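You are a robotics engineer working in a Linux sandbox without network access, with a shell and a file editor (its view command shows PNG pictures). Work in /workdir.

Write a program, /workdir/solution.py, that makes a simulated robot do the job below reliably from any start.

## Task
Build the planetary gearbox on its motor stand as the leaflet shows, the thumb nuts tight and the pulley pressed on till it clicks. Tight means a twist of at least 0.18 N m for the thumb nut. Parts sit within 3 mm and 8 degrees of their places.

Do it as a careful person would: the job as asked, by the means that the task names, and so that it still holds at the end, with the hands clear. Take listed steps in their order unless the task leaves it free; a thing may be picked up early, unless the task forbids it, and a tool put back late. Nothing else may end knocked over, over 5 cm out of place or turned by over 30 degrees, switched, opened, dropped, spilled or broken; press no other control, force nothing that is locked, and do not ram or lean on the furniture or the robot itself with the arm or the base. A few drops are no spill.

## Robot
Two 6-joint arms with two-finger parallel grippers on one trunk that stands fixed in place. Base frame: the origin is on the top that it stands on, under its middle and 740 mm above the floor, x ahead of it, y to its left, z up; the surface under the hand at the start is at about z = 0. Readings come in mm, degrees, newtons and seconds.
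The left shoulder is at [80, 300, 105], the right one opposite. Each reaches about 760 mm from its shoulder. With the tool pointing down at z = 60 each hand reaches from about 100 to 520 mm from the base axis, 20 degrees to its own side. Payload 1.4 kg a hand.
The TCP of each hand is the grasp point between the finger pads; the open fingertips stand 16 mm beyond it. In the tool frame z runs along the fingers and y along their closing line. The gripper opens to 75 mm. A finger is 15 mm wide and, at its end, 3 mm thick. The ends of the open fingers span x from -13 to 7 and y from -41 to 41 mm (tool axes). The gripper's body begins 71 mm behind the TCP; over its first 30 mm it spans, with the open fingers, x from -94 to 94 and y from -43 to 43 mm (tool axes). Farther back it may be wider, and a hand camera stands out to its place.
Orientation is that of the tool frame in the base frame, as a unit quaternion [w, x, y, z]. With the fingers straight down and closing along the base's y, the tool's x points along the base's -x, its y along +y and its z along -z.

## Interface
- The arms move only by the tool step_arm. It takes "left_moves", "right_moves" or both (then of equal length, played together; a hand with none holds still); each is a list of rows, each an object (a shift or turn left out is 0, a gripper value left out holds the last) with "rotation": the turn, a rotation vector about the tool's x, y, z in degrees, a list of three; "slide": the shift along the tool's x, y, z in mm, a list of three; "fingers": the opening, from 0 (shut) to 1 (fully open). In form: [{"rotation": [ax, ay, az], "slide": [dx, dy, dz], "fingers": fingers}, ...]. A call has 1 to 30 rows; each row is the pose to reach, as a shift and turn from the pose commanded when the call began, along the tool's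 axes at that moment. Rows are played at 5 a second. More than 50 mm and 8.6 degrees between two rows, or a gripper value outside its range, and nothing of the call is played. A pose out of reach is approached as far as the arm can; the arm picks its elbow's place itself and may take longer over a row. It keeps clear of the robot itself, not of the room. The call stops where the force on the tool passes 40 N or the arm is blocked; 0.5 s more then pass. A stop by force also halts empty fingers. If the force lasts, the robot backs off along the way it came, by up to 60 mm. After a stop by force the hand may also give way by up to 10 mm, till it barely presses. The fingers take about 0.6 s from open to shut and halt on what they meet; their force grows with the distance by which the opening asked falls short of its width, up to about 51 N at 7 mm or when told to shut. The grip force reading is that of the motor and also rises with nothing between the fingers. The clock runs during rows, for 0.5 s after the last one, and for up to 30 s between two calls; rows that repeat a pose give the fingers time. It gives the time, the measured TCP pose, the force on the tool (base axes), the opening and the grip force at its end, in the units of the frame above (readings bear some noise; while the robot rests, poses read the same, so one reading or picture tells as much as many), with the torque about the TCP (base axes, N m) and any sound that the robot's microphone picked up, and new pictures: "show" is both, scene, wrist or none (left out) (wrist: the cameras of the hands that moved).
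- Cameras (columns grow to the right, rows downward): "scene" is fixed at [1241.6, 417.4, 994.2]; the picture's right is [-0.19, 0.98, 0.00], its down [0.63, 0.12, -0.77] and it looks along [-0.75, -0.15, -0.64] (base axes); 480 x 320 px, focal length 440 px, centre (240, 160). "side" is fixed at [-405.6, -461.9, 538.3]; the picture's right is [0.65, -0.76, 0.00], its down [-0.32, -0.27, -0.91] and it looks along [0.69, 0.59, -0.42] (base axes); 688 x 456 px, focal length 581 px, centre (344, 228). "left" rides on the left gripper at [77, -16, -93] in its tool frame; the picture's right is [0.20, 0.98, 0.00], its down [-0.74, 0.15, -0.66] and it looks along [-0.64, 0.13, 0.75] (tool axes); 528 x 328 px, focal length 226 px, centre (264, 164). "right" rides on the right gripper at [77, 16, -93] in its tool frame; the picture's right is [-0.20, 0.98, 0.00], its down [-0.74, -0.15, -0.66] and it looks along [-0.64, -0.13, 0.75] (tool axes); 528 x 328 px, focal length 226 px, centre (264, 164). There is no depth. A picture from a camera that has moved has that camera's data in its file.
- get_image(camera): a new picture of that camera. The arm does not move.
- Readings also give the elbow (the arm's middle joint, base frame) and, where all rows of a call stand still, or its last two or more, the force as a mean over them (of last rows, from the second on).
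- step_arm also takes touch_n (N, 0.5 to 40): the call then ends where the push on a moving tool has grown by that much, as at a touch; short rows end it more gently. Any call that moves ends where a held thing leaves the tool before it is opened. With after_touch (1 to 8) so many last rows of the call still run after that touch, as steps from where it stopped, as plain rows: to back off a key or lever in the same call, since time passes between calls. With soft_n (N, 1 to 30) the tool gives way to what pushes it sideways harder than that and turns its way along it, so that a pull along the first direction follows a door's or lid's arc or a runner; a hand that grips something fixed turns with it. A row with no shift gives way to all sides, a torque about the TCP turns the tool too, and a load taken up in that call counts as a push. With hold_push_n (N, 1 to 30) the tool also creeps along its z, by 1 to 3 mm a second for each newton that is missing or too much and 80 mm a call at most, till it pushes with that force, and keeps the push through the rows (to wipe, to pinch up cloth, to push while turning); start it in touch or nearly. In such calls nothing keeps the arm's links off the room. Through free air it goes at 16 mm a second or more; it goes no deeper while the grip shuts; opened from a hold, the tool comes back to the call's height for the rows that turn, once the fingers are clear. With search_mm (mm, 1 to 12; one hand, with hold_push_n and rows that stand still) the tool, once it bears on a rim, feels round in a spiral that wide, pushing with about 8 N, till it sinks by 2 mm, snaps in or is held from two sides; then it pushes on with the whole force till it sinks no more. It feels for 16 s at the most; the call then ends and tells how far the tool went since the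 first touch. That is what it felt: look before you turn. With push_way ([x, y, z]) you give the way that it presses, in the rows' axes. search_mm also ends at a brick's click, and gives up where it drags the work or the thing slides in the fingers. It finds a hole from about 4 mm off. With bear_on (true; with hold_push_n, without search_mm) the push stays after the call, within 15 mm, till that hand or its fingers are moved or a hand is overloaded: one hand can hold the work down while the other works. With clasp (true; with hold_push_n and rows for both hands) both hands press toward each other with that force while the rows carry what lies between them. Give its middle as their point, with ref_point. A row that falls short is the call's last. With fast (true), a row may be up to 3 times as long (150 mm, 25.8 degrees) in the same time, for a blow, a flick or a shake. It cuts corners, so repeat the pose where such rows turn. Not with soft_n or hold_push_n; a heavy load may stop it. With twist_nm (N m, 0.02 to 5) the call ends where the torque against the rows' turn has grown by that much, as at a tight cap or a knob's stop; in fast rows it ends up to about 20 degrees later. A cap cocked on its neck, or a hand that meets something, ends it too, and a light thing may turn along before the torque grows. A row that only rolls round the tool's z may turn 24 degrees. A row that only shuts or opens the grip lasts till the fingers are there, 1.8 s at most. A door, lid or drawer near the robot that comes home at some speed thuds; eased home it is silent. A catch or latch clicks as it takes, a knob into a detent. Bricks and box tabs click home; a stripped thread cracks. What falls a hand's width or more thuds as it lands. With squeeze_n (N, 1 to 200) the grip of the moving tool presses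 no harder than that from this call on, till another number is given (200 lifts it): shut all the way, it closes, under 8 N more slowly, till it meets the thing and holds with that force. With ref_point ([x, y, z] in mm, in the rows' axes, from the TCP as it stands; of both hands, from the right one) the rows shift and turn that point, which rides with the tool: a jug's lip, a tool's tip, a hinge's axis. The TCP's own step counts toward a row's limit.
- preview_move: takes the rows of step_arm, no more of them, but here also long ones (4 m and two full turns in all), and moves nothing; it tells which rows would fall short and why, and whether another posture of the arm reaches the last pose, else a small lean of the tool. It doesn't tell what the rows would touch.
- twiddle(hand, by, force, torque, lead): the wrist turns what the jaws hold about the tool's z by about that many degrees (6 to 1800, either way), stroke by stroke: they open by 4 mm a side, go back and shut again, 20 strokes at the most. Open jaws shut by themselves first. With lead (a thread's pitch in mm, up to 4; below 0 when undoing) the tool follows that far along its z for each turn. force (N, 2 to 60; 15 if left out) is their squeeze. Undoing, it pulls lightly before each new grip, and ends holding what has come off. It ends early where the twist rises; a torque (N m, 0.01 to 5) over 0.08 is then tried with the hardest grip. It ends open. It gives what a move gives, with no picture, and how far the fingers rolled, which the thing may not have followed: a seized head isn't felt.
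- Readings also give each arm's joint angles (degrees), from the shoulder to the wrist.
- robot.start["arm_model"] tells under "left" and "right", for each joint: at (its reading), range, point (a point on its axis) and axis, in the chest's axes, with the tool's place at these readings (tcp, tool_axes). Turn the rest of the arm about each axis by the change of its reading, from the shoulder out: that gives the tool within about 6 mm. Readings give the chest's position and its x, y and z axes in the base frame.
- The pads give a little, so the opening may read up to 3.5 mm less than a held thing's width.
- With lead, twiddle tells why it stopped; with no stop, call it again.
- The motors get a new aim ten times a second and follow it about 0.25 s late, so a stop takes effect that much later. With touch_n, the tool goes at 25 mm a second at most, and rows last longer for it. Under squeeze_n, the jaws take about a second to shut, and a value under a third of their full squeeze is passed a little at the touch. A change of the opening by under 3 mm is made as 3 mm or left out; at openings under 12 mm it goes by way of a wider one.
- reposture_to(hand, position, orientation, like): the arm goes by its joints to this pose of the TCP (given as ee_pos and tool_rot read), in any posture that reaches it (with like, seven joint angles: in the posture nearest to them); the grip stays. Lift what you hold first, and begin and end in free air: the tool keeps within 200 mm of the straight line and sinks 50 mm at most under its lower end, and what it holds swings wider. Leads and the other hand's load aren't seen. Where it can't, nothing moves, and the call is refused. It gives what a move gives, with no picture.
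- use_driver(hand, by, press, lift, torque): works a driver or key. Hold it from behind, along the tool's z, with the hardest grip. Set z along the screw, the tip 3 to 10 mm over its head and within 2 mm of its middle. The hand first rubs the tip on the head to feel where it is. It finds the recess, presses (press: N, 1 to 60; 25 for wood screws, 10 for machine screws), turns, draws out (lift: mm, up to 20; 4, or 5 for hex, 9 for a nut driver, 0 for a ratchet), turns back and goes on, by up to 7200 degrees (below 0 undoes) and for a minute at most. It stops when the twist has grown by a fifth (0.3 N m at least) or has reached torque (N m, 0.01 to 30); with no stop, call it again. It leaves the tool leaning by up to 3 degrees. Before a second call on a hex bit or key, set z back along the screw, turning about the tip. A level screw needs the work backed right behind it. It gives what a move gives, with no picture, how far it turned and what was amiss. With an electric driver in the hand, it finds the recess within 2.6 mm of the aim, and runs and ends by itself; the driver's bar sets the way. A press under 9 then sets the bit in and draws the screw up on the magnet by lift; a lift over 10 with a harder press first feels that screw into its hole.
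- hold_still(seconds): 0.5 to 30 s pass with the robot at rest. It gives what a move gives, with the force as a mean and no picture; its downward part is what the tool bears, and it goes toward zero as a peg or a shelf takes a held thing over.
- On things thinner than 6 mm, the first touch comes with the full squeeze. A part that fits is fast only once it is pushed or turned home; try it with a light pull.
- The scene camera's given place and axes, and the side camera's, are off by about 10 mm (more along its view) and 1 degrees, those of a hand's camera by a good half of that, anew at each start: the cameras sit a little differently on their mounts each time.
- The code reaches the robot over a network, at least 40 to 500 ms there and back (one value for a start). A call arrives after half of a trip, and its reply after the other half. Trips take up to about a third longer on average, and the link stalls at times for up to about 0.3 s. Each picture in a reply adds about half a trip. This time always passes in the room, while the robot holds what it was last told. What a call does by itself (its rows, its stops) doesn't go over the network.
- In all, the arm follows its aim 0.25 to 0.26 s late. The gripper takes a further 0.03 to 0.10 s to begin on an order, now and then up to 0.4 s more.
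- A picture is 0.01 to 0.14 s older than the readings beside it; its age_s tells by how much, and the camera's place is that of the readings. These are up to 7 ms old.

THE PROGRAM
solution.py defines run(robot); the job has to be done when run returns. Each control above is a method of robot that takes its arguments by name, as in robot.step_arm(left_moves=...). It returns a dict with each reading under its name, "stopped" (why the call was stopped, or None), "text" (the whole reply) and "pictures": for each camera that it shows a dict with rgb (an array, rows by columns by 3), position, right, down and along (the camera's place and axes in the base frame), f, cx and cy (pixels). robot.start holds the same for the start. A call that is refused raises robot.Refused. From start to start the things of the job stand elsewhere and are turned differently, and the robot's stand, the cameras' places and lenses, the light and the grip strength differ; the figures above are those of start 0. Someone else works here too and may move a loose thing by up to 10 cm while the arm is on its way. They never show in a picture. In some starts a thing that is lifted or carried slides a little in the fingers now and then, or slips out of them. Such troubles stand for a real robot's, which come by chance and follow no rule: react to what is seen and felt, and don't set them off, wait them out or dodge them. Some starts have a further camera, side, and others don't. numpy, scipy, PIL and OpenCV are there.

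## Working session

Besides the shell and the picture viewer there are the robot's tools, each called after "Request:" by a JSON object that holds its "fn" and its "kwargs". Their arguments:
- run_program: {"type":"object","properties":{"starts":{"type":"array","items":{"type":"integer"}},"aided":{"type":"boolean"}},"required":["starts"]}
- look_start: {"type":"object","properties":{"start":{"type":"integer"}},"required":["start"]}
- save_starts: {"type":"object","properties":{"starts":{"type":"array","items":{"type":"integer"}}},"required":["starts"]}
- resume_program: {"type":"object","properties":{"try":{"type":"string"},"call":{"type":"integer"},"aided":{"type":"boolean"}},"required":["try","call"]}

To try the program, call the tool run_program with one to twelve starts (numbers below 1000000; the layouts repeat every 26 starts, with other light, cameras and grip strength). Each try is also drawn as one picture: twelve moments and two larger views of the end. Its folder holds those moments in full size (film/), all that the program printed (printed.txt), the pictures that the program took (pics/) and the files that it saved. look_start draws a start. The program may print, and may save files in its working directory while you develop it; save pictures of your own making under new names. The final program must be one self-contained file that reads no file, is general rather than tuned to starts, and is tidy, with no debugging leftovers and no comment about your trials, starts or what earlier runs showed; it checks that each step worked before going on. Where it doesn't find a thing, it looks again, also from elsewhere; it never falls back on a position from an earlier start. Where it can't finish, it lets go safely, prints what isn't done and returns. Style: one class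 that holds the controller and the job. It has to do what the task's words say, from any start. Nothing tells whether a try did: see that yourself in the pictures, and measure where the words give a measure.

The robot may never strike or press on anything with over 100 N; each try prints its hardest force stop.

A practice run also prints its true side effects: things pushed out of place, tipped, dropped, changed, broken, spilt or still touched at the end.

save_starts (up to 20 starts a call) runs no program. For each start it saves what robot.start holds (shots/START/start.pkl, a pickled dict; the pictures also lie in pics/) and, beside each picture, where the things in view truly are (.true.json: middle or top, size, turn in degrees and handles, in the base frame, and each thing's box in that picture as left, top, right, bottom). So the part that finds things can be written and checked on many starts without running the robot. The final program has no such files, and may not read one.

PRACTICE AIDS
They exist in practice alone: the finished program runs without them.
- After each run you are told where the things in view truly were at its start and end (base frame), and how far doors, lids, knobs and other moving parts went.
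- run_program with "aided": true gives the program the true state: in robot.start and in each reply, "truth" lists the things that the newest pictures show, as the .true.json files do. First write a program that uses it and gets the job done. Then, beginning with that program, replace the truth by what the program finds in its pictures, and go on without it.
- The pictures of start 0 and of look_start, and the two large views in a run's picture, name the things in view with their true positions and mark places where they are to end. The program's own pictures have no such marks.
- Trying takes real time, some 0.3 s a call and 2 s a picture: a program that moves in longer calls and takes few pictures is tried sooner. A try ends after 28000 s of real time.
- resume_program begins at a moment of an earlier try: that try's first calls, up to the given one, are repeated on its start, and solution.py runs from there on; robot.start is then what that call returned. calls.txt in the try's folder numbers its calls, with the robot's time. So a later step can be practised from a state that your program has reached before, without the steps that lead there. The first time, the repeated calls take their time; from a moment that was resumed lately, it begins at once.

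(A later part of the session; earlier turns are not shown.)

View /workdir/runs/046_start117/film.png

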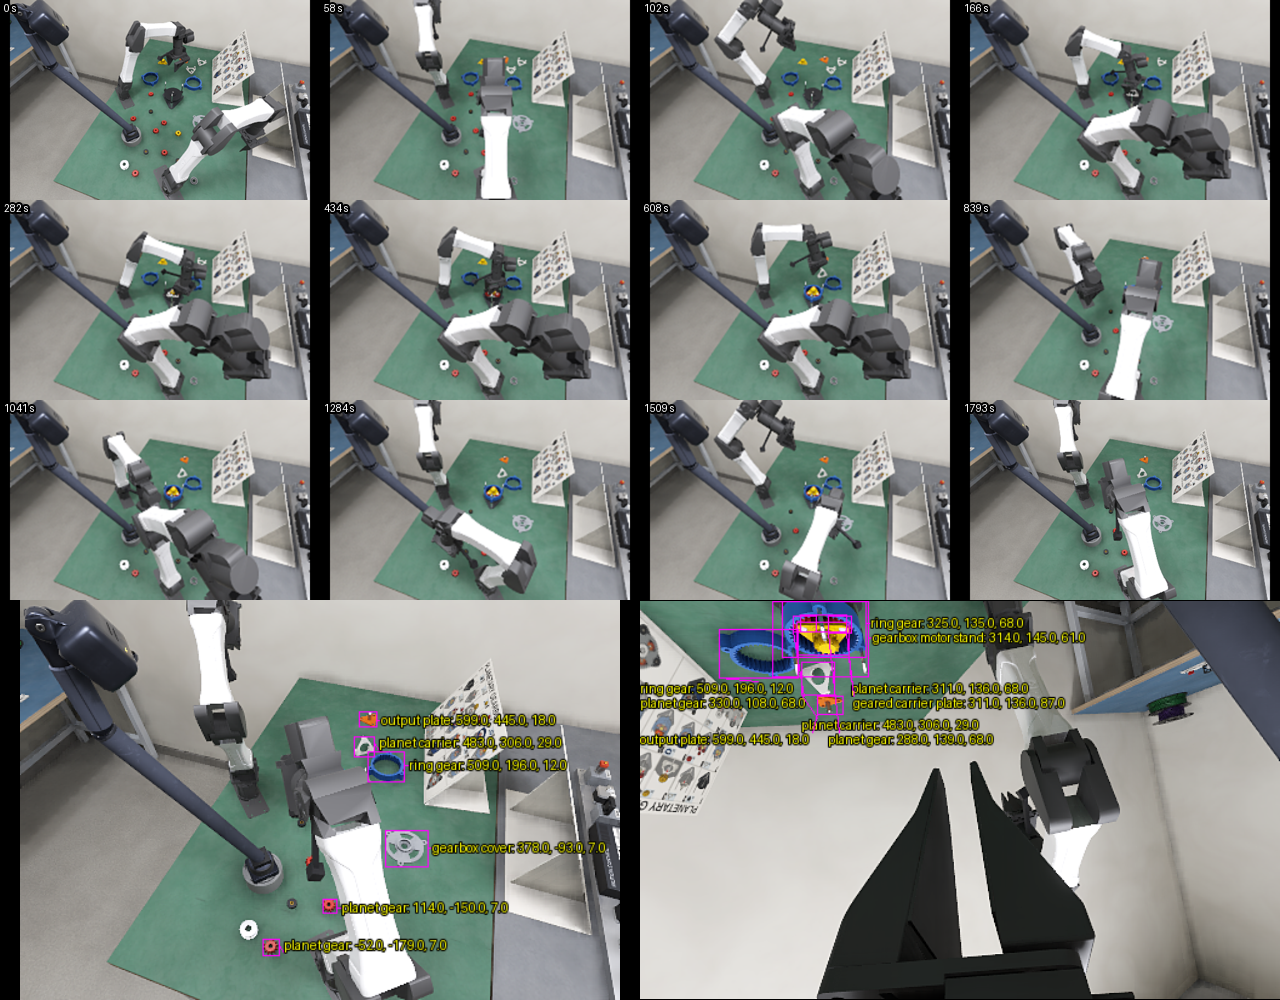

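View /workdir/runs/046_start121/film.png

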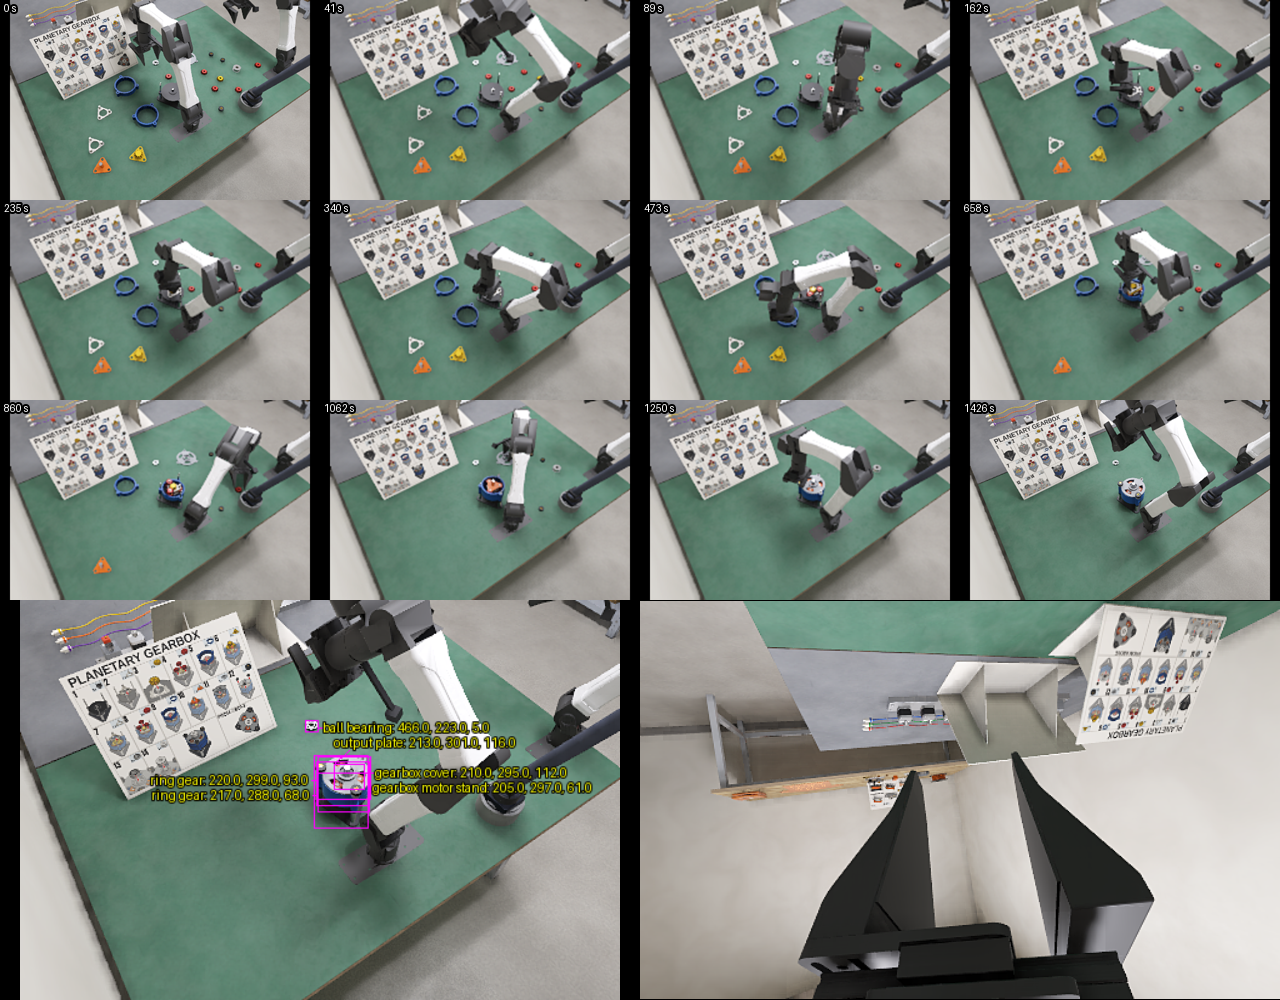

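```bash
cd /workdir && cat src/a_head.py src/b_shapes.py src/c_hand.py
```

```text
"""Builds the planetary gearbox on its motor stand.

The hand cameras find the parts by colour and measure them by fitting edge
models. One Kalman filter holds the places of all parts and the errors of both
arms. Lengths are in mm, joint angles in degrees, small turns in radians.
"""
import functools
import itertools
from types import SimpleNamespace as Record

import cv2
import numpy as np
from scipy.sparse.csgraph import dijkstra
from scipy.spatial import cKDTree
from scipy.spatial.transform import Rotation

cv2.setNumThreads(1)

# ---------------------------------------------------------------- poses


def length(v):
    return np.sqrt(np.einsum('...i,...i', v, v))


def unit(v):
    return v / (length(v)[..., None] + 1e-12)


def wrap(angle, period):
    return (angle + period / 2) % period - period / 2


def cross_matrix(v):
    return np.cross(np.eye(3), np.asarray(v)[..., None, :])


def pose(step):
    """The pose of a shift and a rotation vector, or the poses of many."""
    step = np.array(step, float)
    T = np.zeros(step.shape[:-1] + (4, 4))
    T[..., :3, :3] = Rotation.from_rotvec(step.reshape(-1, 6)[:, 3:]).as_matrix().reshape(T.shape[:-2] + (3, 3))
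    T[..., :3, 3] = step[..., :3]
    T[..., 3, 3] = 1
    return T


def place(x=0., y=0., z=0., yaw=0.):
    x, y, z, yaw = np.broadcast_arrays(x, y, z, yaw)
    return pose(np.stack([x, y, z, 0 * x, 0 * x, np.radians(yaw)], -1))


def axes_pose(axes, origin):
    U, _, V = np.linalg.svd(np.transpose(axes))
    T = place(*origin)
    T[:3, :3] = U @ V
    return T


inv = np.linalg.inv


def gap(A, B):
    """The shift and rotation vector from pose A to pose B, in A's axes."""
    D = inv(A) @ B
    turn = Rotation.from_matrix(D[..., :3, :3].reshape(-1, 3, 3)).as_rotvec()
    return np.concatenate([D[..., :3, 3], turn.reshape(D.shape[:-2] + (3,))], -1)


def apply(T, points):
    return points @ np.swapaxes(T[..., :3, :3], -1, -2) + T[..., None, :3, 3]


def adjoint(T):
    R = T[:3, :3]
    return np.block([[R, cross_matrix(T[:3, 3]) @ R], [np.zeros((3, 3)), R]])


def yaw_of(T):
    return np.degrees(np.arctan2(T[..., 1, 0], T[..., 0, 0]))


def tilt_of(T):
    return np.degrees(np.arccos(np.clip(T[..., 2, 2], -1, 1)))


def spread(*sigmas):
    """Variances of three shifts (mm) and three turns (degrees)."""
    return np.r_[sigmas[:3], np.radians(sigmas[3:])] ** 2


def polar(radius, angle):
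    return np.stack([radius * np.cos(np.radians(angle)), radius * np.sin(np.radians(angle))], -1)


# ---------------------------------------------------------------- the parts

THIRDS = np.array([0., 120., 240.])
STUDS, PINS = polar(58, THIRDS), polar(30, THIRDS)
DECK, STAGE, STUD_TOP = 56., 24.5, 122.
CARRIER_TURN, PLANET_TURN = 60, 15
# The leaflet's steps: the part, which earlier one carries it (0 is the stand), where on that one, how high and how
# turned, and how far above its seat it begins to engage. Carriers and planets are turned relative to the stand.
LEAFLET = [('carrier', 0, (0, 0), DECK, CARRIER_TURN, 4.5), ('sun', 0, (0, 0), DECK + 4.5, 0, 13),
           *[('planet', 1, pin, 4.3, PLANET_TURN, 18.7) for pin in PINS], ('ring', 0, (0, 0), DECK, 0, 66),
           ('geared plate', 1, (0, 0), 18.8, 0, 4.5), ('carrier', 7, (0, 0), 4.3, CARRIER_TURN, 19),
           *[('planet', 8, pin, 4.3, PLANET_TURN, 18.7) for pin in PINS], ('ring', 0, (0, 0), DECK + STAGE, 0, 41.5),
           ('output plate', 8, (0, 0), 18.8, 0, 4.5), ('cover', 0, (0, 0), DECK + 2 * STAGE, 0, 17),
           *[('nut', 14, stud, 5, 0, 12) for stud in STUDS],
           ('bearing', 14, (0, 0), 5, 0, 24), ('pulley', 14, (0, 0), 14, 0, 15)]
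# How far above its seat the sliding fit of a part ends; from there on it is screwed or pressed.
RELEASE = {'nut': 6., 'bearing': 18., 'pulley': 9.}
PITCH, TIGHT = 1., 0.18
MAT, PLAIN, RED, ORANGE, YELLOW, BLUE = range(6)
KINDRED = {PLAIN: [PLAIN], RED: [RED], BLUE: [BLUE], ORANGE: [ORANGE, YELLOW], YELLOW: [YELLOW, ORANGE]}


def circle(radius, at=(0, 0), n=36):
    return polar(radius, np.arange(n) * 360 / n) + at


def threefold(outline):
    return np.vstack([outline @ place(yaw=a)[:2, :2].T for a in THIRDS])


def triangle(reach, corner):
    return threefold(polar(corner, np.linspace(-60, 60, 9)) + (reach, 0))


def lugged_disc():
    return threefold(np.vstack([polar(8.05, np.linspace(-90, 90, 11)) + STUDS[0],
                                polar(53, np.linspace(8.74, 111.26, 28))]))


def loft(rings, hole=False, blind=False, creased=True, weight=1.):
    """A solid or a hole through stacked outlines; weight tells how well its edges show."""
    return Record(rings=np.array(rings, float), hole=hole, blind=blind, creased=creased, weight=weight)


def prism(outline, *heights, **options):
    return loft([np.c_[outline, np.full(len(outline), z)] for z in heights], **options)


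def post(radius, at, foot, top, chamfer, n=24, **options):
    profile = (radius, foot), (radius, top - chamfer), (radius - chamfer, top)
    return loft([np.c_[circle(r, at, n), np.full(n, z)] for r, z in profile], **options)


def teeth(count, root, tip, widths, foot, top, turn=0., weight=0.6):
    def section(z, narrowing, slope):
        side = np.array([[r, -w / 2 * narrowing, z + slope * k] for r, w, k in
                         zip((root, (root + tip) / 2, tip), widths, (0, 0.5, 1))])
        return np.vstack([side, side[::-1] * (1, -1, 1)])[::1 if tip > root else -1]
    rings = np.array([section(foot, 0.1, 1.4), section(foot + 1.8, 1, 0),
                      section(top - 1.8, 1, 0), section(top, 0.1, -1.4)])
    return [loft(apply(place(yaw=turn + 360 * i / count), rings), creased=False, weight=weight)
            for i in range(count)]


def gear(foot, top):
    return [prism(circle(12), foot, top)] + teeth(12, 12, 17.05, (3.7, 2.9, 1.7), foot, top)


def holed_plate():
    return [prism(triangle(30, 9.2), 0, 4)] + [prism(circle(5.05, p, 24), 0, 4, hole=True) for p in PINS]


def stud_holes(top):
    return [prism(circle(3.3, s, 16), 0, top, hole=True) for s in STUDS]


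def across(width, height, turns, at=(0, 0), cost=0.):
    """Grips: the middle, the fingertips' height, the turn of the closing line, the width and a cost."""
    return [(*at, height, turn, width, cost) for turn in turns]


def catalogue():
    """Every kind of part: its solids, colour, number, period of symmetry and grips."""
    any_way, tooth_gaps = np.arange(0, 360, 15), np.arange(15, 360, 30)
    gear_grips = across(33.5, 4.5, tooth_gaps) + across(33.5, 7.5, tooth_gaps, cost=0.7)
    arc = np.linspace(-26.6, 26.6, 4)
    window = np.vstack([polar(42.85, arc), polar(21, arc[::-1])])
    return {
        'stand': Record(
            colour=PLAIN, count=1, period=120, grips=[],
            lofts=[prism(triangle(58, 16), 0, 6, weight=0.5), prism(circle(30), 6, 48, weight=0),
                   prism(lugged_disc(), 48, DECK), prism(circle(17.7), DECK, DECK + 4.5),
                   post(5.55, (0, 0), DECK + 4.5, 73.2, 1.1, n=6)]
            + [prism(circle(7, s, 24), 6, 48, weight=0.3) for s in STUDS]
            + [post(2.85, s, DECK, STUD_TOP, 0.8, weight=0.6) for s in STUDS]),
        'carrier': Record(
            colour=PLAIN, count=2, period=120,
            lofts=[prism(triangle(30, 9.2), 0, 4.2), prism(circle(18.15, n=48), 0, 4.2, hole=True)]
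            + [post(4.85, p, 4.2, 23, 1.3, creased=False) for p in PINS],
            grips=[g for a, p in zip(THIRDS, PINS) for g in
                   across(61.7, 11, (a + 90, a + 270), -p / 2) + across(9.7, 9, any_way[::2], p, cost=3)]),
        'sun': Record(
            colour=YELLOW, count=1, period=60, grips=gear_grips,
            lofts=gear(0, 14) + [prism(circle(5.82, n=6), 0, 14, hole=True, weight=1.5)]),
        'planet': Record(
            colour=RED, count=6, period=30, grips=gear_grips,
            lofts=gear(0, 14) + [prism(circle(5.05, n=24), 0, 14, hole=True)]),
        'ring': Record(
            colour=BLUE, count=2, period=120,
            lofts=[prism(lugged_disc(), 0, STAGE), prism(circle(47.9, n=72), 0, STAGE, hole=True, weight=0.5)]
            + stud_holes(STAGE) + teeth(36, 47.9, 43, (4.8, 3.6, 1.9), 0, STAGE, weight=0.2),
            grips=[g for a in range(5, 360, 10) if abs(wrap(a, 120)) > 20
                   for z, cost in ((13, 0), (17.5, 1.5)) for g in across(11, z, (a, a + 180), polar(47.7, a), cost)]),
        'geared plate': Record(
            colour=YELLOW, count=1, period=120, grips=across(33.5, 12.5, tooth_gaps),
            lofts=holed_plate() + [prism(circle(17.9, n=48), 4, 8.5, weight=0.4)] + gear(8.5, 23.5)),
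        'output plate': Record(
            colour=ORANGE, count=1, period=120, grips=across(14, 18, any_way),
            lofts=holed_plate() + [post(7, (0, 0), 4, 35.7, 1, creased=False)]),
        'cover': Record(
            colour=PLAIN, count=1, period=120, grips=across(42, 6.5, any_way),
            lofts=[prism(lugged_disc(), 0, 5), prism(circle(21, n=48), 5, 13),
                   prism(circle(16.2, n=48), 5, 13, hole=True, blind=True), prism(circle(8.85), 0, 5, hole=True)]
            + stud_holes(5) + [prism(window @ place(yaw=a + 60)[:2, :2].T, 0, 5, hole=True) for a in THIRDS]),
        'nut': Record(
            colour=PLAIN, count=3, period=0, grips=across(25.5, 3.5, any_way),
            lofts=[prism(circle(7.1), 0, 4.3, weight=0.2), prism(circle(12.7), 4.3, 13.2),
                   prism(circle(4.6, n=16), 13.2, 13.3, weight=1.5),
                   prism(circle(3.2, n=16), 0, 13.3, hole=True, weight=1.5)]),
        'bearing': Record(
            colour=PLAIN, count=1, period=0, grips=across(32, 3, any_way),
            lofts=[prism(circle(16.05, n=48), 0, 9), prism(circle(13.25), 8.9, 9, hole=True),
                   prism(circle(9.95), 8.9, 9), prism(circle(7.35), 0, 9, hole=True)]),
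        'pulley': Record(
            colour=PLAIN, count=1, period=0, grips=across(40, 3, any_way),
            lofts=[prism(circle(20.1, n=48), 0, 1.5), prism(circle(17, n=48), 1.5, 16.5, weight=0.3),
                   prism(circle(20.1, n=48), 16.5, 18), prism(circle(7.35), 0, 18, hole=True)]),
    }


def edge_model(lofts, step=1.5):
    """Points on the edges of the solids, with their direction and the normals of both faces."""
    rows = []
    for solid in lofts:
        S = solid.rings[:, ::-1] if solid.hole else solid.rings
        N = np.roll(S, -1, 1)
        walls = unit(np.cross(N[:-1] - S[:-1] + N[1:] - S[1:], S[1:] - S[:-1] + N[1:] - N[:-1]))
        up = np.zeros_like(walls[:1]) + (0, 0, 1)
        faces = np.concatenate([up if solid.blind else -up, walls, up])
        for rim, group in (1, (S, N, faces[:-1], faces[1:])), (0, (S[:-1], S[1:], np.roll(walls, 1, 1), walls)):
            A, B, one, other = (x.reshape(-1, 3) for x in group)
            crease = ((one * other).sum(1) < 0.8) & bool(solid.creased and rim)
            size = length(B - A)
            count = np.maximum(1, np.round(size / step)).astype(int)
            weight = solid.weight * np.minimum(size / count / step, 1) * np.where(one[:, 2] < -0.99, 0.5, 1)
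            i = np.repeat(np.arange(len(A)), count * (size > 0.3) * (weight > 0))
            t = (np.arange(len(i)) - np.searchsorted(i, i) + 0.5) / count[i]
            rows.append(np.c_[A[i] + (B - A)[i] * t[:, None], unit(B - A)[i], one[i], other[i], crease[i], weight[i]])
    E = np.vstack(rows)
    return Record(points=E[:, :3], ways=E[:, 3:6], one=E[:, 6:9], other=E[:, 9:12],
                  crease=E[:, 12] > 0, weights=E[:, 13])


def build_shape(kind):
    """Adds to a catalogue entry its edges, half-millimetre voxels, surface and top faces."""
    shape = Record(**vars(kind), **vars(edge_model(kind.lofts)))
    corners = np.vstack([solid.rings.reshape(-1, 3) for solid in kind.lofts])
    shape.low, shape.high = corners.min(0) - 1, corners.max(0) + 1
    shape.radius, shape.height = length(corners[:, :2]).max(), corners[:, 2].max()
    shape.hull = np.vstack([solid.rings[:, ::2].reshape(-1, 3) for solid in kind.lofts if not solid.hole])
    V = np.zeros(np.ceil((shape.high - shape.low) * 2).astype(int)[::-1], np.uint8)
    for solid in kind.lofts:
        levels = solid.rings[:, :, 2].mean(1)
        for k, z in enumerate(shape.low[2] + (np.arange(len(V)) + 0.5) / 2):
            if levels[0] <= z < levels[-1]:
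                j = np.searchsorted(levels, z, 'right') - 1
                t = (z - levels[j]) / (levels[j + 1] - levels[j])
                outline = (solid.rings[j] * (1 - t) + solid.rings[j + 1] * t - shape.low)[:, :2]
                cv2.fillPoly(V[k], [np.round((outline * 2 - 0.5) * 16).astype(np.int32)], int(not solid.hole), shift=4)

    def core(voxels, size=3):
        inner = np.array([cv2.erode(layer, np.ones((size, size), np.uint8)) for layer in voxels])
        inner[1:-1] &= inner[:-2] & inner[2:]
        return inner

    coarse = np.ascontiguousarray(V[::2, ::2, ::2])
    surface = np.argwhere(coarse > core(coarse))[:, ::-1] + shape.low + 0.25
    shape.tree = cKDTree(surface)
    shape.sparse = surface[np.unique(np.floor(surface / 7), axis=0, return_index=True)[1]]
    top = (len(coarse) - coarse[::-1].argmax(0)) * coarse.any(0)
    top = top.astype(np.uint8)
    flat = np.argwhere((top > 0) & (cv2.erode(top, np.ones((3, 3))) == top))
    flat = flat[::len(flat) // 150 + 1]
    shape.skin = np.c_[flat[:, ::-1], top[tuple(flat.T)] - 2] + shape.low + 0.25
    shape.voxels = core(V).view(bool)
    return shape


def hidden(shape, points, eye):
    """Which of the points the shape hides from the eye, all in the shape's frame."""
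    rays = unit(eye - points)
    rays = np.where(np.abs(rays) < 1e-6, 1e-6, rays)
    a, b = (shape.low - points) / rays, (shape.high - points) / rays
    enter, leave = np.maximum(np.minimum(a, b).max(1), 0.6), np.maximum(a, b).min(1)
    result = np.zeros(len(points), bool)
    i = np.nonzero(leave > enter)[0]
    if len(i):
        samples = np.linspace(0, 1, int(min((leave - enter)[i].max() / 0.9 + 2, 110)))
        t = (enter[i, None] + (leave - enter)[i, None] * samples).astype(np.float32)
        start, way = np.float32(2 * (points[i] - shape.low)), np.float32(2 * rays[i])
        cells = [np.clip((start[:, c, None] + way[:, c, None] * t).astype(np.int32), 0, shape.voxels.shape[2 - c] - 1)
                 for c in (2, 1, 0)]
        result[i] = shape.voxels[tuple(cells)].any(1)
    return result


# ---------------------------------------------------------------- the robot

JOINTS = [0, 1, 3, 4, 5, 6]
FRICTION = np.array([0.3, 0.8, 0.5, 0.6, 0.75, 0.45])  # degrees of command that a joint ignores
STIFFNESS = np.array([80, 80, 80, 10, 10, 10]) * 1000.  # N mm a radian
SAG = np.array([0.1, 0.4, 0.6, 0.6, 0.2, 0.2])  # degrees by which a joint may give unread as the arm stretches
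FULL_OPENING, FULL_SQUEEZE = 75., 200
TILTS = (-36, -28, -15, 0, 10, 20, 30, 38, 45)
DRAWN_IN, REARED = (-25., 112., 82., 90., 0.), (-25., 72., 84., 90., 0.)  # postures of all joints but the first
DOWN = np.diag([-1., 1., -1., 1.])
# Sections of a finger in the tool frame: z, back and front x, inner and outer y.
FINGER = np.array([[-63, -84.4, 0.0, 3.9, 29.3], [-51, -67.0, 4.4, 3.2, 25.1], [-36, -51.2, 6.4, 2.4, 17.1],
                   [-21, -37.5, 6.0, 1.3, 11.0], [-9, -26.7, 5.5, 0.6, 7.0], [-1, -19.8, 5.8, 0.2, 5.6],
                   [5, -14.2, 5.8, 0, 4.5], [10, -9.7, 5.9, 0, 3.6], [15, -5.0, 5.8, 0, 2.7]])
TIP = np.array([0.4, 0., 15.])
PINCH = np.array([-1.5, 0., 10.])
# Spheres (x, y, z, radius) round the gripper's body, and round the mast between the arms.
GRIPPER = np.array([[-44, 0, -130, 42], [-44, 0, -90, 32], [25, 0, -115, 16]]
                   + [[x, y, -82, 22] for x in (-74, -44, -12) for y in (-28, 0, 28)], float)
MAST = np.array([[*p, 25, 27] for p in circle(27, n=8)] + [[0, 0, 75, 45]]
                + [[-0.3 * (z - 70), 0, z, 30] for z in range(110, 660, 25)], float)
FOOT = np.array([48., 98., 62.])  # half the size of the box round an arm's foot, and its height
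# The coarse hulls by which the robot keeps a hand off itself: spheres on the hand (the camera's as on the right one)
# and on a finger, and rods (two ends and a radius) on the mast.
HAND_HULL = np.array([[-49, 0, -191, 46], [-26, 0, -79, 49], [-82, -27, -74, 24], [-82, 27, -74, 24],
                      [87, 17, -111, 19], [88, 32, -102, 7]], float)
FINGER_HULL = np.array([[-5, -1, -12, 21], [-2, 15, -56, 19], [-61, -2, -60, 38]], float)
MAST_HULL = np.array([[-3, 0, 30, -3, 0, 32, 48], [10, 0, 77, -219, 0, 591, 16]], float)


def finger_rings(opening):
    rings = np.array([[[back, inner, z], [front, inner, z], [front, outer, z], [back, 0.8 * outer + 0.2 * inner, z]]
                      for z, back, front, inner, outer in FINGER]) + (0, opening / 2, 0)
    return rings, (rings * (1, -1, 1))[:, ::-1]


@functools.cache
def finger_spheres(opening):
    """Points on both fingers' surfaces, closer together towards the tips."""
    spheres = []
    for z in np.r_[np.arange(-63, -20, 7), np.arange(-16, 0, 4), 3, 6, 9, 12, 15]:
        back, front, inner, outer = (np.interp(z, FINGER[:, 0], FINGER[:, c]) for c in range(1, 5))
        radius = (outer - inner) / 2
        middle = opening / 2 + inner + radius
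        row = np.linspace(back + radius, front - radius, int((front - back) / (radius + 1.5)) + 1)
        spheres += [[x, side * middle, min(z, TIP[2] - radius), radius] for x in row for side in (-1, 1)]
    return np.array(spheres)


def leant(tilt):
    """The tool's turn when it points down, leant about its closing line so that it reaches farther."""
    return DOWN @ pose([0, 0, 0, 0, -np.radians(tilt), 0])


def holds_of(shape):
    """The tool's poses in a part's frame, grouped by width; poses alike by the part's symmetry share a number."""
    corners, holds = finger_rings(0)[0].reshape(-1, 3), []
    for width in sorted({grip[4] for grip in shape.grips}):
        opening, rows, keys = min(width + 14, FULL_OPENING), [], {}
        fingers = finger_spheres(round(opening))
        for (x, y, z, turn, _, cost), tilt in itertools.product([g for g in shape.grips if g[4] == width], TILTS):
            lean = leant(tilt) @ place(*-PINCH)
            T = place(x, y, z - apply(lean, corners)[:, 2].min(), turn - 90) @ lean
            back = turn - turn % shape.period if shape.period else turn
            key = (*np.round(place(yaw=-back)[:2, :2] @ (x, y) + 0.001), z, turn - back, tilt)
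            if (shape.tree.query(apply(T, fingers[:, :3]))[0] - fingers[:, 3]).min() > 0.8:
                rows.append((T, tilt, cost, shape.height - z, keys.setdefault(key, len(keys))))
        T, tilt, cost, depth, alike = map(np.array, zip(*rows))
        holds.append(Record(T=T, tilt=tilt, cost=cost, depth=depth.max(), alike=alike, width=width, opening=opening))
    return holds


def within_row_limits(start, poses, pace):
    """The poses, with more put before any that is farther off than one row may go, and which pose each leads to."""
    rows, sources = [], []
    for i, (before, after) in enumerate(zip([start, *poses], poses)):
        step = gap(before, after)
        count = int(max(length(step[:3]) / 49, np.degrees(length(step[3:])) / 8.4) / pace) + 1
        rows += list(before @ pose(np.linspace(0, 1, count + 1)[1:, None] * step))
        sources += [i] * count
    return np.array(rows), sources


def chain(arm, q):
    """How each link is displaced from the arm model's posture, at joint angles q."""
    angle = np.radians(q - arm.at)[..., None, None]
    R = np.eye(3) + np.sin(angle) * arm.cross + (1 - np.cos(angle)) * (arm.cross @ arm.cross)
    T = np.zeros(R.shape[:-2] + (4, 4))
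    T[..., :3, :3], T[..., 3, 3] = R, 1
    T[..., :3, 3] = arm.pivots - (R @ arm.pivots[..., None])[..., 0]
    for j in range(1, 6):
        T[..., j, :, :] = T[..., j - 1, :, :] @ T[..., j, :, :]
    return T


def hand_hull(arm, q, opening):
    """The centres and radii of the hand's coarse hull at joint angles q."""
    finger = FINGER_HULL + (0, opening / 2, 0, 0)
    spheres = np.vstack([HAND_HULL * (1, np.sign(arm.told[1, 3]), 1, 1), finger, finger * (1, -1, 1, 1)])
    return apply(chain(arm, q)[..., 5, :, :] @ arm.home, spheres[:, :3]), spheres[:, 3]


def arm_hull(arm, q):
    """The rods round an arm's foot, shoulder and upper arm at joint angles q."""
    links = chain(arm, q) @ inv(chain(arm, np.zeros(6))) @ arm.foot
    rods = [(arm.foot, (0, -69, 37), (0, 69, 37), 39), (arm.foot, (0, 0, 96), (0, 0, 98), 54),
            (links[..., 0, :, :], (-17, -9, 130), (22, 0, 98), 39),
            (links[..., 1, :, :], (24, 0, 112), (-7, 0, 351), 37)]
    return [(*np.moveaxis(apply(T, np.array([a, b], float)), -2, 0), radius) for T, a, b, radius in rods]


def from_rod(points, a, b, radius):
    offsets, way = points - a[..., None, :], (b - a)[..., None, :]
    along = np.clip((offsets * way).sum(-1) / (way * way).sum(-1), 0, 1)
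    return length(offsets - along[..., None] * way) - radius


def joint_twists(arm, links, about):
    """How the point about moves and the tool turns for a radian of each joint."""
    axes = (links[..., :3, :3] @ arm.axes[..., None])[..., 0]
    pivots = (links[..., :3, :3] @ arm.pivots[..., None])[..., 0] + links[..., :3, 3]
    return np.swapaxes(np.concatenate([np.cross(axes, about[..., None, :] - pivots), axes], -1), -1, -2)


def solve_joints(arm, goals, q, low, high, firmness=200., rounds=25):
    """Joint angles for tool poses, begun at q, and by how much they miss; firmness weighs the turn."""
    q = np.clip(np.broadcast_to(q, goals.shape[:-2] + (6,)), low, high)
    weights = np.array([1, 1, 1, firmness, firmness, firmness])
    for _ in range(rounds):
        links = chain(arm, q)
        T = links[..., 5, :, :] @ arm.home
        miss = (T[..., :3, :3] @ gap(T, goals).reshape(q.shape[:-1] + (2, 3, 1))[..., 0].swapaxes(-1, -2))
        miss = miss.swapaxes(-1, -2).reshape(q.shape) * weights
        if np.abs(miss).max() < 0.01:
            break
        J = joint_twists(arm, links, T[..., :3, 3]) * weights[:, None]
        pull = (miss[..., None, :] @ J)[..., 0, :]
        J = J * ~(((q <= low) & (pull < 0)) | ((q >= high) & (pull > 0)))[..., None, :]
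        Jt = np.swapaxes(J, -1, -2)
        damping = (20 + 10 * length(miss))[..., None, None] * np.eye(6)
        step = np.degrees(np.linalg.solve(Jt @ J + damping, Jt @ miss[..., None]))[..., 0]
        q = np.clip(q + step / np.maximum(1, np.abs(step).max(-1, keepdims=True) / 25), low, high)
    return q, length(miss)
```

```bash
cd /workdir && cat src/g_move.py src/h_find.py
```

```text
    # -- the arms' commands

    @staticmethod
    def read_pose(reply, side):
        w, x, y, z = reply[side + '_tool_rot']
        return pose(np.r_[reply[side + '_ee_pos'], Rotation.from_quat([x, y, z, w]).as_rotvec()])

    def set_reading(self, arm, read, near):
        """Takes a new reading; the more the arm has moved and stretched, the less its last errors tell."""
        before = self.tool(arm, arm.q)
        arm.read, arm.q = read, solve_joints(arm, read, near, arm.low - 12, arm.high + 5, rounds=4)[0]
        after = self.tool(arm, arm.q)
        moved = gap(before, after)
        stretched = np.ptp([max(length(T[:2, 3] - arm.foot[:2, 3]), 450) for T in (before, after)]) / 200
        self.covariance[arm.zeros.span, arm.zeros.span] += stretched * np.diag(np.radians(SAG) ** 2)
        kept = np.exp(-(length(moved[:3]) + 0.3) / 120 - length(moved[3:]) / 0.6)
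        self.covariance[arm.span] *= kept
        self.covariance[:, arm.span] *= kept
        self.loosen(arm, *np.sqrt(1 - kept ** 2) * np.array([0.6, 0.6, 0.5, 0.22, 0.22, 0.22]))
        arm.T = pose(kept * gap(np.eye(4), arm.T))

    def note(self, reply):
        self.reply = reply
        for arm in self.arms:
            self.set_reading(arm, self.read_pose(reply, arm.side), np.array(reply[arm.side + '_joint angles'])[JOINTS])
            arm.width = reply[arm.side + '_width']

    def aimed(self, arm):
        """The joint angles that the arm was last told."""
        return solve_joints(arm, arm.command, arm.q, arm.low - 12, arm.high + 5, rounds=8)[0]

    def play(self, arm, path, opening=None, **options):
        """Plays joint angles, one to a row, with one opening or one for each; tells whether they all ran."""
        poses = chain(arm, np.clip(path, arm.low + 0.4, arm.high - 0.4))[:, 5] @ arm.home
        poses, sources = within_row_limits(arm.command, poses, 3 if options.get('fast') else 1)
        self.active = arm
        for first in range(0, len(poses), 30):
            rows = [dict(slide=step[:3].tolist(), rotation=np.degrees(step[3:]).tolist())
                    for step in gap(arm.command, poses[first:first + 30])]
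            if opening is not None:
                shares = np.clip(np.broadcast_to(opening, len(path)) / FULL_OPENING, 0, 1)
                rows = [dict(row, fingers=float(shares[i])) for row, i in zip(rows, sources[first:])]
            self.note(self.robot.step_arm(**{arm.side + '_moves': rows}, **options))
            self.heard += str(self.reply.get('heard') or '')
            arm.command = poses[first:first + 30][-1]
            if self.reply['stopped'] or any('out of reach' in key for key in self.reply):
                arm.command = arm.read
                return False
        return True

    def play_all(self, arm, path, opening, **options):
        if not self.play(arm, path, opening, **options):
            raise RuntimeError('the %s arm was held up: %s' % (arm.side, self.reply['stopped'] or 'out of reach'))

    def fingers(self, arm, opening, **options):
        self.play(arm, self.aimed(arm)[None], opening, **options)

    def jiggle(self, arm, q):
        """Joint swings as large as the joints' friction, so directed that the fingertips stay put."""
        J = joint_twists(arm, self.links(arm, q), apply(self.tool(arm, q), TIP[None])[0])
        swings = np.array(list(itertools.product((1, -1), repeat=6))) * FRICTION
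        return swings[length(swings @ J.T * (1, 1, 0.5, 50, 50, 30)).argmin()]

    def glide(self, arm, goal, speed=3., calm=12, mend=5., opening=None, strict=True):
        """Goes straight to a tool pose, at speed mm a row, jiggling the joints so that friction doesn't hold them.

        The jiggle fades over calm rows. In free air, what is left of the error is the command's own, and up to
        mend mm of it are made good.
        """
        start = self.aimed(arm)
        T = self.tool(arm, start)
        step = gap(T, goal)
        count = int(np.clip(np.ceil(max(length(step[:3]), 120 * length(step[3:])) / speed), 1, 30 - calm))
        goals = T @ pose(np.linspace(0, 1, count + 1)[1:, None] * step)
        path, miss = self.joints(arm, goals, start)
        if miss.max() > 2 and strict:
            raise RuntimeError('a short straight move is out of reach')
        if miss.max() > 2:
            path = self.joints(arm, goals, start, firmness=20.)[0]
        path = np.vstack([path, np.repeat(path[-1:], calm, 0)])
        swing = np.r_[0.5, np.ones(count - 1), np.linspace(1, 0.3, calm - 1), 0] * (-1) ** np.arange(len(path))
        self.play_all(arm, path + 2.4 * swing[:, None] * self.jiggle(arm, start), opening)
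        if mend and calm >= 8:
            left = gap(arm.command, arm.read)
            size = length(left[:3])
            arm.command = arm.command @ pose(left * (0.4 if size < 1.5 else min(0.8, mend / size)))

    def pushing(self, arm, point):
        """What to add to the joints' commands to push a point straight down with 1 N, and how far the arm gives."""
        levers = joint_twists(arm, self.links(arm, arm.q), point)[2]
        return np.degrees(-levers / STIFFNESS), levers @ (levers / STIFFNESS)

    def raise_by(self, arm, height, speed=4.):
        self.glide(arm, place(z=height) @ self.where(arm), speed, calm=1, strict=False)

    def get_clear(self, arm):
        """Raises the hand as far as it takes for it and its load to stand free."""
        lifts = np.arange(5, 90, 10)
        qs = self.joints(arm, place(z=lifts) @ self.where(arm), arm.q, firmness=20.)[0]
        clear = np.minimum(self.room(arm, qs, arm.width)[0], 12)
        best = (clear - lifts / 100).argmax()
        self.glide(arm, place(z=lifts[best]) @ self.where(arm), 4, calm=8, mend=20 * (clear[best] > 5), strict=False)

    # -- room to move

    def arm_spheres(self, arm, q):
        """Spheres round the upper arm (4), the forearm (4), the wrist (2), the gripper and the camera."""
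        links, p = self.links(arm, q), arm.pivots
        parts = [(1, np.linspace(p[1], p[2], 5)[1:]), (2, np.linspace(p[2], p[3], 5)[1:]), (3, p[4:5]), (4, p[5:])]
        hand = np.vstack([GRIPPER, [*arm.mount[:3, 3], 21]])
        centres = [apply(links[..., link, :, :], points) for link, points in parts]
        centres.append(apply(self.tool(arm, q), hand[:, :3]))
        return np.concatenate(centres, -2), np.r_[[42] * 10, hand[:, 3]]

    def other(self, arm):
        return self.arms[arm is self.arms[0]]

    def fixed_spheres(self, arm, berth=0., alone=False):
        """What of the robot stands still while this arm moves, with a berth round it; alone, as if it had made way."""
        other = self.other(arm)
        own, far = (np.array([[*a.foot[:2, 3], z, r] for z, r in ((20, 42), (50, 42), (100, 52))])
                    for a in (arm, other))
        if alone:
            rest = np.array([[*other.foot[:2, 3], z, 70] for z in range(150, 400, 50)])
        else:
            tips = finger_spheres(round(other.width))[::6]
            rest = np.vstack([np.column_stack(self.arm_spheres(other, other.q)),
                              np.c_[apply(self.where(other), tips[:, :3]), tips[:, 3] + 5]])
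        return np.vstack([own, MAST + (0, 0, 0, berth / 3), np.vstack([far, rest]) + (0, 0, 0, berth)])

    def leeway(self, arm, qs, opening, alone):
        """For each posture, how far the hand is from where the robot would stop it for nearing itself."""
        other = self.other(arm)
        centres, radii = hand_hull(arm, qs, opening)
        rods = arm_hull(arm, qs) + arm_hull(other, other.q)[:3 if alone else 4]
        rods += [(rod[:3], rod[3:6], rod[6]) for rod in MAST_HULL]
        return np.min([from_rod(centres, *rod) - radii for rod in rods], (0, 2))

    def room(self, arm, qs, opening, skip=None, alone=False):
        """For each posture, the arm's clearance (up to 25 mm) and how far it stands out over the mat's edge."""
        centres, radii = self.arm_spheres(arm, qs)
        hand = finger_spheres(round(opening))
        if arm.load and arm.load is not skip:
            held = apply(arm.load.T, arm.load.shape.sparse)
            hand = np.vstack([hand, np.c_[held, np.full(len(held), 0.5)]])
        upper = centres[:, :4]
        centres = np.concatenate([centres[:, 5:], apply(self.tool(arm, qs), hand[:, :3])], 1)
        radii = np.r_[radii[5:], hand[:, 3]]
        clear = np.minimum(((centres[..., 2] - radii) * np.where(radii < 5, 2, 1)).min(1), 25)
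        above = np.clip(centres[..., 2] - radii - OVERHEAD, 0, 60)
        overhang = np.maximum((self.off_mat[cell_of(centres)] + radii + BRIM - above).max(1), 0)
        fixed = self.fixed_spheres(arm, 24, alone)
        some = np.r_[:len(GRIPPER) + 6, len(GRIPPER) + 6:len(radii):5]
        apart = length(centres[:, some, None] - fixed[:, :3]) - fixed[:, 3] - radii[some, None]
        clear = np.minimum(clear, apart.min((1, 2)))
        apart = length(centres[:, some[5:], None] - upper[:, None]) - 32 - radii[some[5:], None]
        clear = np.minimum(clear, apart.min((1, 2)))
        for angles in qs, qs + arm.zeros.angles:
            clear = np.minimum(clear, self.leeway(arm, angles, opening, alone) - 5)
        for foot in self.arms:
            local = apply(inv(foot.base.T), centres)
            clear = np.minimum(clear, (length(local - np.clip(local, -FOOT, FOOT)) - radii).min(1))
        for part in self.parts:
            if part is not skip and part.parent not in self.arms:
                local, shape = apply(inv(self.where(part)), centres), part.shape
                near = length(local - np.clip(local, shape.low, shape.high)) - radii < clear[:, None]
                row, column = np.nonzero(near)
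                distances = shape.tree.query(local[near], distance_upper_bound=70)[0] - radii[column]
                np.minimum.at(clear, row, distances)
        return clear, overhang

    def first_guess(self, arm, goals):
        wrist = apply(goals, np.array([[-44., 0, -200]]))[..., 0, :2] - arm.foot[:2, 3]
        heading = np.degrees(np.arctan2(wrist[..., 1], wrist[..., 0]))
        roll = wrap(np.degrees(np.arctan2(-goals[..., 0, 1], goals[..., 1, 1])) - heading, 360)
        q = np.zeros(heading.shape + (6,)) + (0, 20, 85, 65, 90, 0)
        q[..., 0], q[..., 5] = heading * np.sign(arm.axes[0, 2]), roll * np.sign(arm.axes[5, 2])
        return q

    def rate(self, arm, goals, lifts, opening, skip=None, least=0.3):
        """How awkward it is to go down to each tool pose from the lifts above it, and the joint angles on top."""
        costs, q = np.zeros(len(goals)), self.first_guess(arm, goals)
        stretch = length(goals[:, :2, 3] - arm.foot[:2, 3]) / 450
        costs[stretch > 1.7] = np.inf
        for lift in lifts:
            i = np.nonzero(np.isfinite(costs))[0]
            if len(i):
                q[i], miss = self.joints(arm, place(z=lift) @ goals[i], q[i], margin=2.5)
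                costs[i[miss > 0.5]] = np.inf
                i = i[miss <= 0.5]
            if len(i):
                clear, overhang = self.room(arm, q[i], opening, skip, alone=True)
                to_limit = np.minimum(q[i] - arm.low, arm.high - q[i])
                cost = (np.maximum(1 - to_limit / (10, 10, 25, 8, 25, 20), 0) ** 2).sum(1) * 3
                cost += np.maximum(7 - clear, 0) ** 2 / 4 + (overhang / 25) ** 2 + ((q[i, 4] - 90) / 40) ** 2
                costs[i] = np.where(clear < least, np.inf, np.maximum(costs[i], cost))
        return costs + stretch ** 4, q

    def way_points(self, arm, q):
        """Postures above and beside this one, some drawn in towards the arm's foot."""
        T = self.tool(arm, q)
        x, y = unit(arm.foot[:2, 3] - T[:2, 3])
        axes = np.array([[x, y, 0], [-y, x, 0], [0, 0, 1]])
        shifts = [(0, 0, 20), (0, 0, 45), (0, 0, 80), (0, 0, 120), (0, 0, 165), (70, 0, 50), (70, 0, 150),
                  (160, 0, 100), (-50, 0, 60), (90, 0, 8), (20, 70, 12), (20, -70, 12)] @ axes
        above = self.joints(arm, place(*shifts.T) @ T, q, margin=3, firmness=25., rounds=12)[0]
        swung = [(q[0] + turn, *rest) for turn in (-22, 22) for rest in (above[1, 1:], DRAWN_IN)]
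        points = np.vstack([above, swung, *[(q[0], *rest) for rest in (DRAWN_IN, REARED, (0, 75, 72, 90, 0))]])
        return np.clip(points, arm.low + 3, arm.high - 3)

    def steps_between(self, arm, a, b, shift, turn):
        """Joint angles from a (left out) to b, at most so many mm and degrees apart."""
        poses = chain(arm, np.linspace(a, b, 9))[:, 5] @ arm.home
        steps = gap(poses[:-1], poses[1:])
        count = 8 * max(length(steps[:, :3]).max() / shift, np.degrees(length(steps[:, 3:])).max() / turn)
        return np.linspace(a, b, int(np.ceil(max(count, np.abs(a - b).max() / turn / 1.5, 1))) + 1)[1:]

    def route(self, arm, start, goal, opening):
        """The corners of a short way in joint space that keeps clear of everything."""
        points = np.vstack([start, goal, self.way_points(arm, start), self.way_points(arm, goal)])
        tips = apply(self.tool(arm, points), TIP[None])[:, 0]
        costs = length(tips[:, None] - tips) / 3 + length(points[:, None] - points) + 10
        tight, jutting = self.room(arm, points[:2], opening)
        checked = np.zeros(costs.shape, bool)
        while True:
            before = dijkstra(costs, indices=0, return_predecessors=True)[1]
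            if before[1] < 0:
                raise RuntimeError('no clear way was found for the %s arm' % arm.side)
            corners = [1]
            while corners[0]:
                corners.insert(0, before[corners[0]])
            legs = [(a, b) for a, b in zip(corners, corners[1:]) if not checked[a, b]]
            if not legs:
                return points[corners]
            for a, b in legs:
                qs = self.steps_between(arm, points[a], points[b], 10, 4)
                clear, overhang = self.room(arm, qs, opening)
                from_ends = length(apply(self.tool(arm, qs), TIP[None]) - tips[:2])
                wanted = np.minimum((tight + 0.15 * from_ends).min(1) - 1, 16)
                lack = np.maximum(wanted - clear, 0)
                beyond = np.maximum(overhang - np.maximum(jutting - 0.15 * from_ends, 0).max(1), 0)
                extra = 15 * lack.max() + 2 * lack.sum() + 8 * beyond.max() + 0.4 * beyond.sum()
                blocked = (clear < min(tight.min() - 1, 2)).any()
                costs[a, b] = costs[b, a] = 0 if blocked else costs[a, b] + extra
                checked[a, b] = checked[b, a] = True

    def travel(self, arm, goal, opening=None):
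        """Goes to joint angles by a clear way, easing round its corners."""
        if opening is not None and abs(opening - arm.width) > 3:
            corners = self.route(arm, self.aimed(arm), goal, max(opening, arm.width))
        else:
            corners = self.route(arm, self.aimed(arm), goal, arm.width)
        path = []
        for a, b in zip(corners, corners[1:]):
            leg = self.steps_between(arm, a, b, 40, 7.8)
            path += [(2 * a + leg[0]) / 3, *(leg[:-1] + (leg[0] - a) / 3), (2 * b + np.vstack([a, leg])[-2]) / 3, b]
        self.play_all(arm, np.array(path + [goal]), opening)

    def go(self, arm, goal, near=None, opening=None, **options):
        """Goes to a tool pose and settles there."""
        step = gap(self.where(arm), goal)
        if length(step[:3]) > 25 or length(step[3:]) > 0.15:
            q, miss = self.joints(arm, goal, self.first_guess(arm, goal) if near is None else near)
            if miss > 2:
                raise RuntimeError('a place is out of reach')
            self.make_way(arm, q)
            self.travel(arm, q, opening)
        self.glide(arm, goal, opening=opening, **options)

    def make_way(self, arm, goal):
        """Rears the other arm up and turns it away, unless it is well clear of this one's goal."""
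        other = self.other(arm)
        qs = np.array([other.q] + [(heading, *REARED) for heading in np.arange(-135, 136, 15)])
        centres, radii = self.arm_spheres(other, qs)
        needed, sizes = self.arm_spheres(arm, np.linspace(arm.q, goal, 5))
        apart = (length(centres[:, None, :, None] - needed[:, None]) - radii[:, None] - sizes).min((1, 2, 3))
        clear, overhang = self.room(other, qs, other.width)
        costs = overhang + 10 * np.maximum(20 - clear, 0) + np.maximum(110 - apart, 0)
        costs += 0.1 * np.abs(qs - other.q).max(1)
        costs[0] += 50 * (np.abs(other.q[1:] - REARED).max() > 8) - 10
        if costs.argmin():
            self.travel(other, qs[costs.argmin()])
    # -- finding the parts

    def wake(self):
        """Lifts both hands, finds how each camera sits on its hand and takes a first look."""
        for arm in self.arms:
            first = make_view(self.robot.start['pictures'][arm.side])
            shots, q, first.read, first.q = [(first, arm.width)], arm.q, arm.read, arm.q
            lifted = self.joints(arm, place(x=-10, z=50) @ self.where(arm), q, margin=3, firmness=25.)[0]
            for goal, opening in (lifted, 42), (np.r_[q[0], DRAWN_IN], 14):
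                self.play(arm, np.vstack([self.steps_between(arm, self.aimed(arm), goal, 20, 5), [goal] * 4]), opening)
                shots.append((self.picture(arm), arm.width))
            arm.mount = find_mount(shots, arm.told)
            arm.shots = shots
        for arm in self.arms:
            for view, arm.width in arm.shots:
                self.set_reading(arm, view.read, view.q)
                self.look(arm, view)
            arm.sight = view
            del arm.shots

    @staticmethod
    def lookouts():
        """Postures from which the camera overlooks the mat, near the arm's foot and farther out."""
        postures = [(*DRAWN_IN[:4], roll) for roll in (-80, 0, 80)]
        postures += [(5, 88, 76, 90, 0), (32, 60, 62, 90, 0), (55, 35, 52, 90, 0)]
        return np.array([[heading, *posture] for heading in np.arange(-140, 141, 20) for posture in postures], float)

    def look_elsewhere(self, wanted_scale, near=None):
        """Looks from where most of the mat shows more sharply than so far; False where nothing is left."""
        cells, searched = GRID[::3, ::3].reshape(-1, 3), self.searched[::3, ::3].ravel()
        reach = np.min([length(cells - arm.foot[:3, 3]) for arm in self.arms], 0)
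        on_mat = np.where(self.sharpness > 0.2, self.off_mat < 0, 0.3)[::3, ::3].ravel()
        worth = on_mat * np.clip((800 - reach) / 200, 0, 1)
        if near is not None:
            worth = worth * (1 + 8 * np.exp(-(length(cells - near) / 150) ** 2))
        options = []
        for arm in self.arms:
            qs = self.lookouts()
            qs = qs[[(arm.side, *q) not in self.spent for q in qs]]
            clear, overhang = self.room(arm, np.vstack([qs, arm.q]), arm.width if arm.load else 14)
            qs = qs[(clear[:-1] > 15) & (overhang[:-1] < max(12, overhang[-1] - 15))]
            seen = apply(inv(self.tool(arm, qs) @ arm.mount), cells)
            scale = np.minimum(arm.sight.focal / length(seen), wanted_scale) * in_sight(arm.sight, seen)[0]
            gains = (np.maximum(scale ** 3 - searched ** 3, 0) * worth).sum(1) / wanted_scale ** 3
            options += [(gain / (1 + np.abs(q - arm.q).max() / 150), arm, q) for gain, q in zip(gains, qs)]
        gain, arm, q = max(options, key=lambda option: option[0], default=(0, None, None))
        if gain < 3:
            return False
        self.spent.add((arm.side, *q))
        self.make_way(arm, q)
        self.travel(arm, q, None if arm.load else 14)
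        self.look(arm)
        return True

    def look_for(self, name, found, near=None):
        """Looks round, first near a spot and then ever more closely, till found() holds."""
        for again, scale in enumerate((0.6, 0.6, 0.8)):
            if not found() and (again or near is not None):
                self.searched[:], self.spent = 0, set()
            while not found() and self.look_elsewhere(scale, near):
                pass
        if not found():
            raise LookupError('no %s was found' % name)

    def survey(self):
        for _ in range(24):
            complete = all(len(self.loose(kind)) >= shape.count for kind, shape in self.shapes.items())
            if (complete and len(self.spent) >= 6) or not self.look_elsewhere(0.6):
                break
        self.look_for('motor stand', lambda: self.stand)
        self.built = [self.stand]
```

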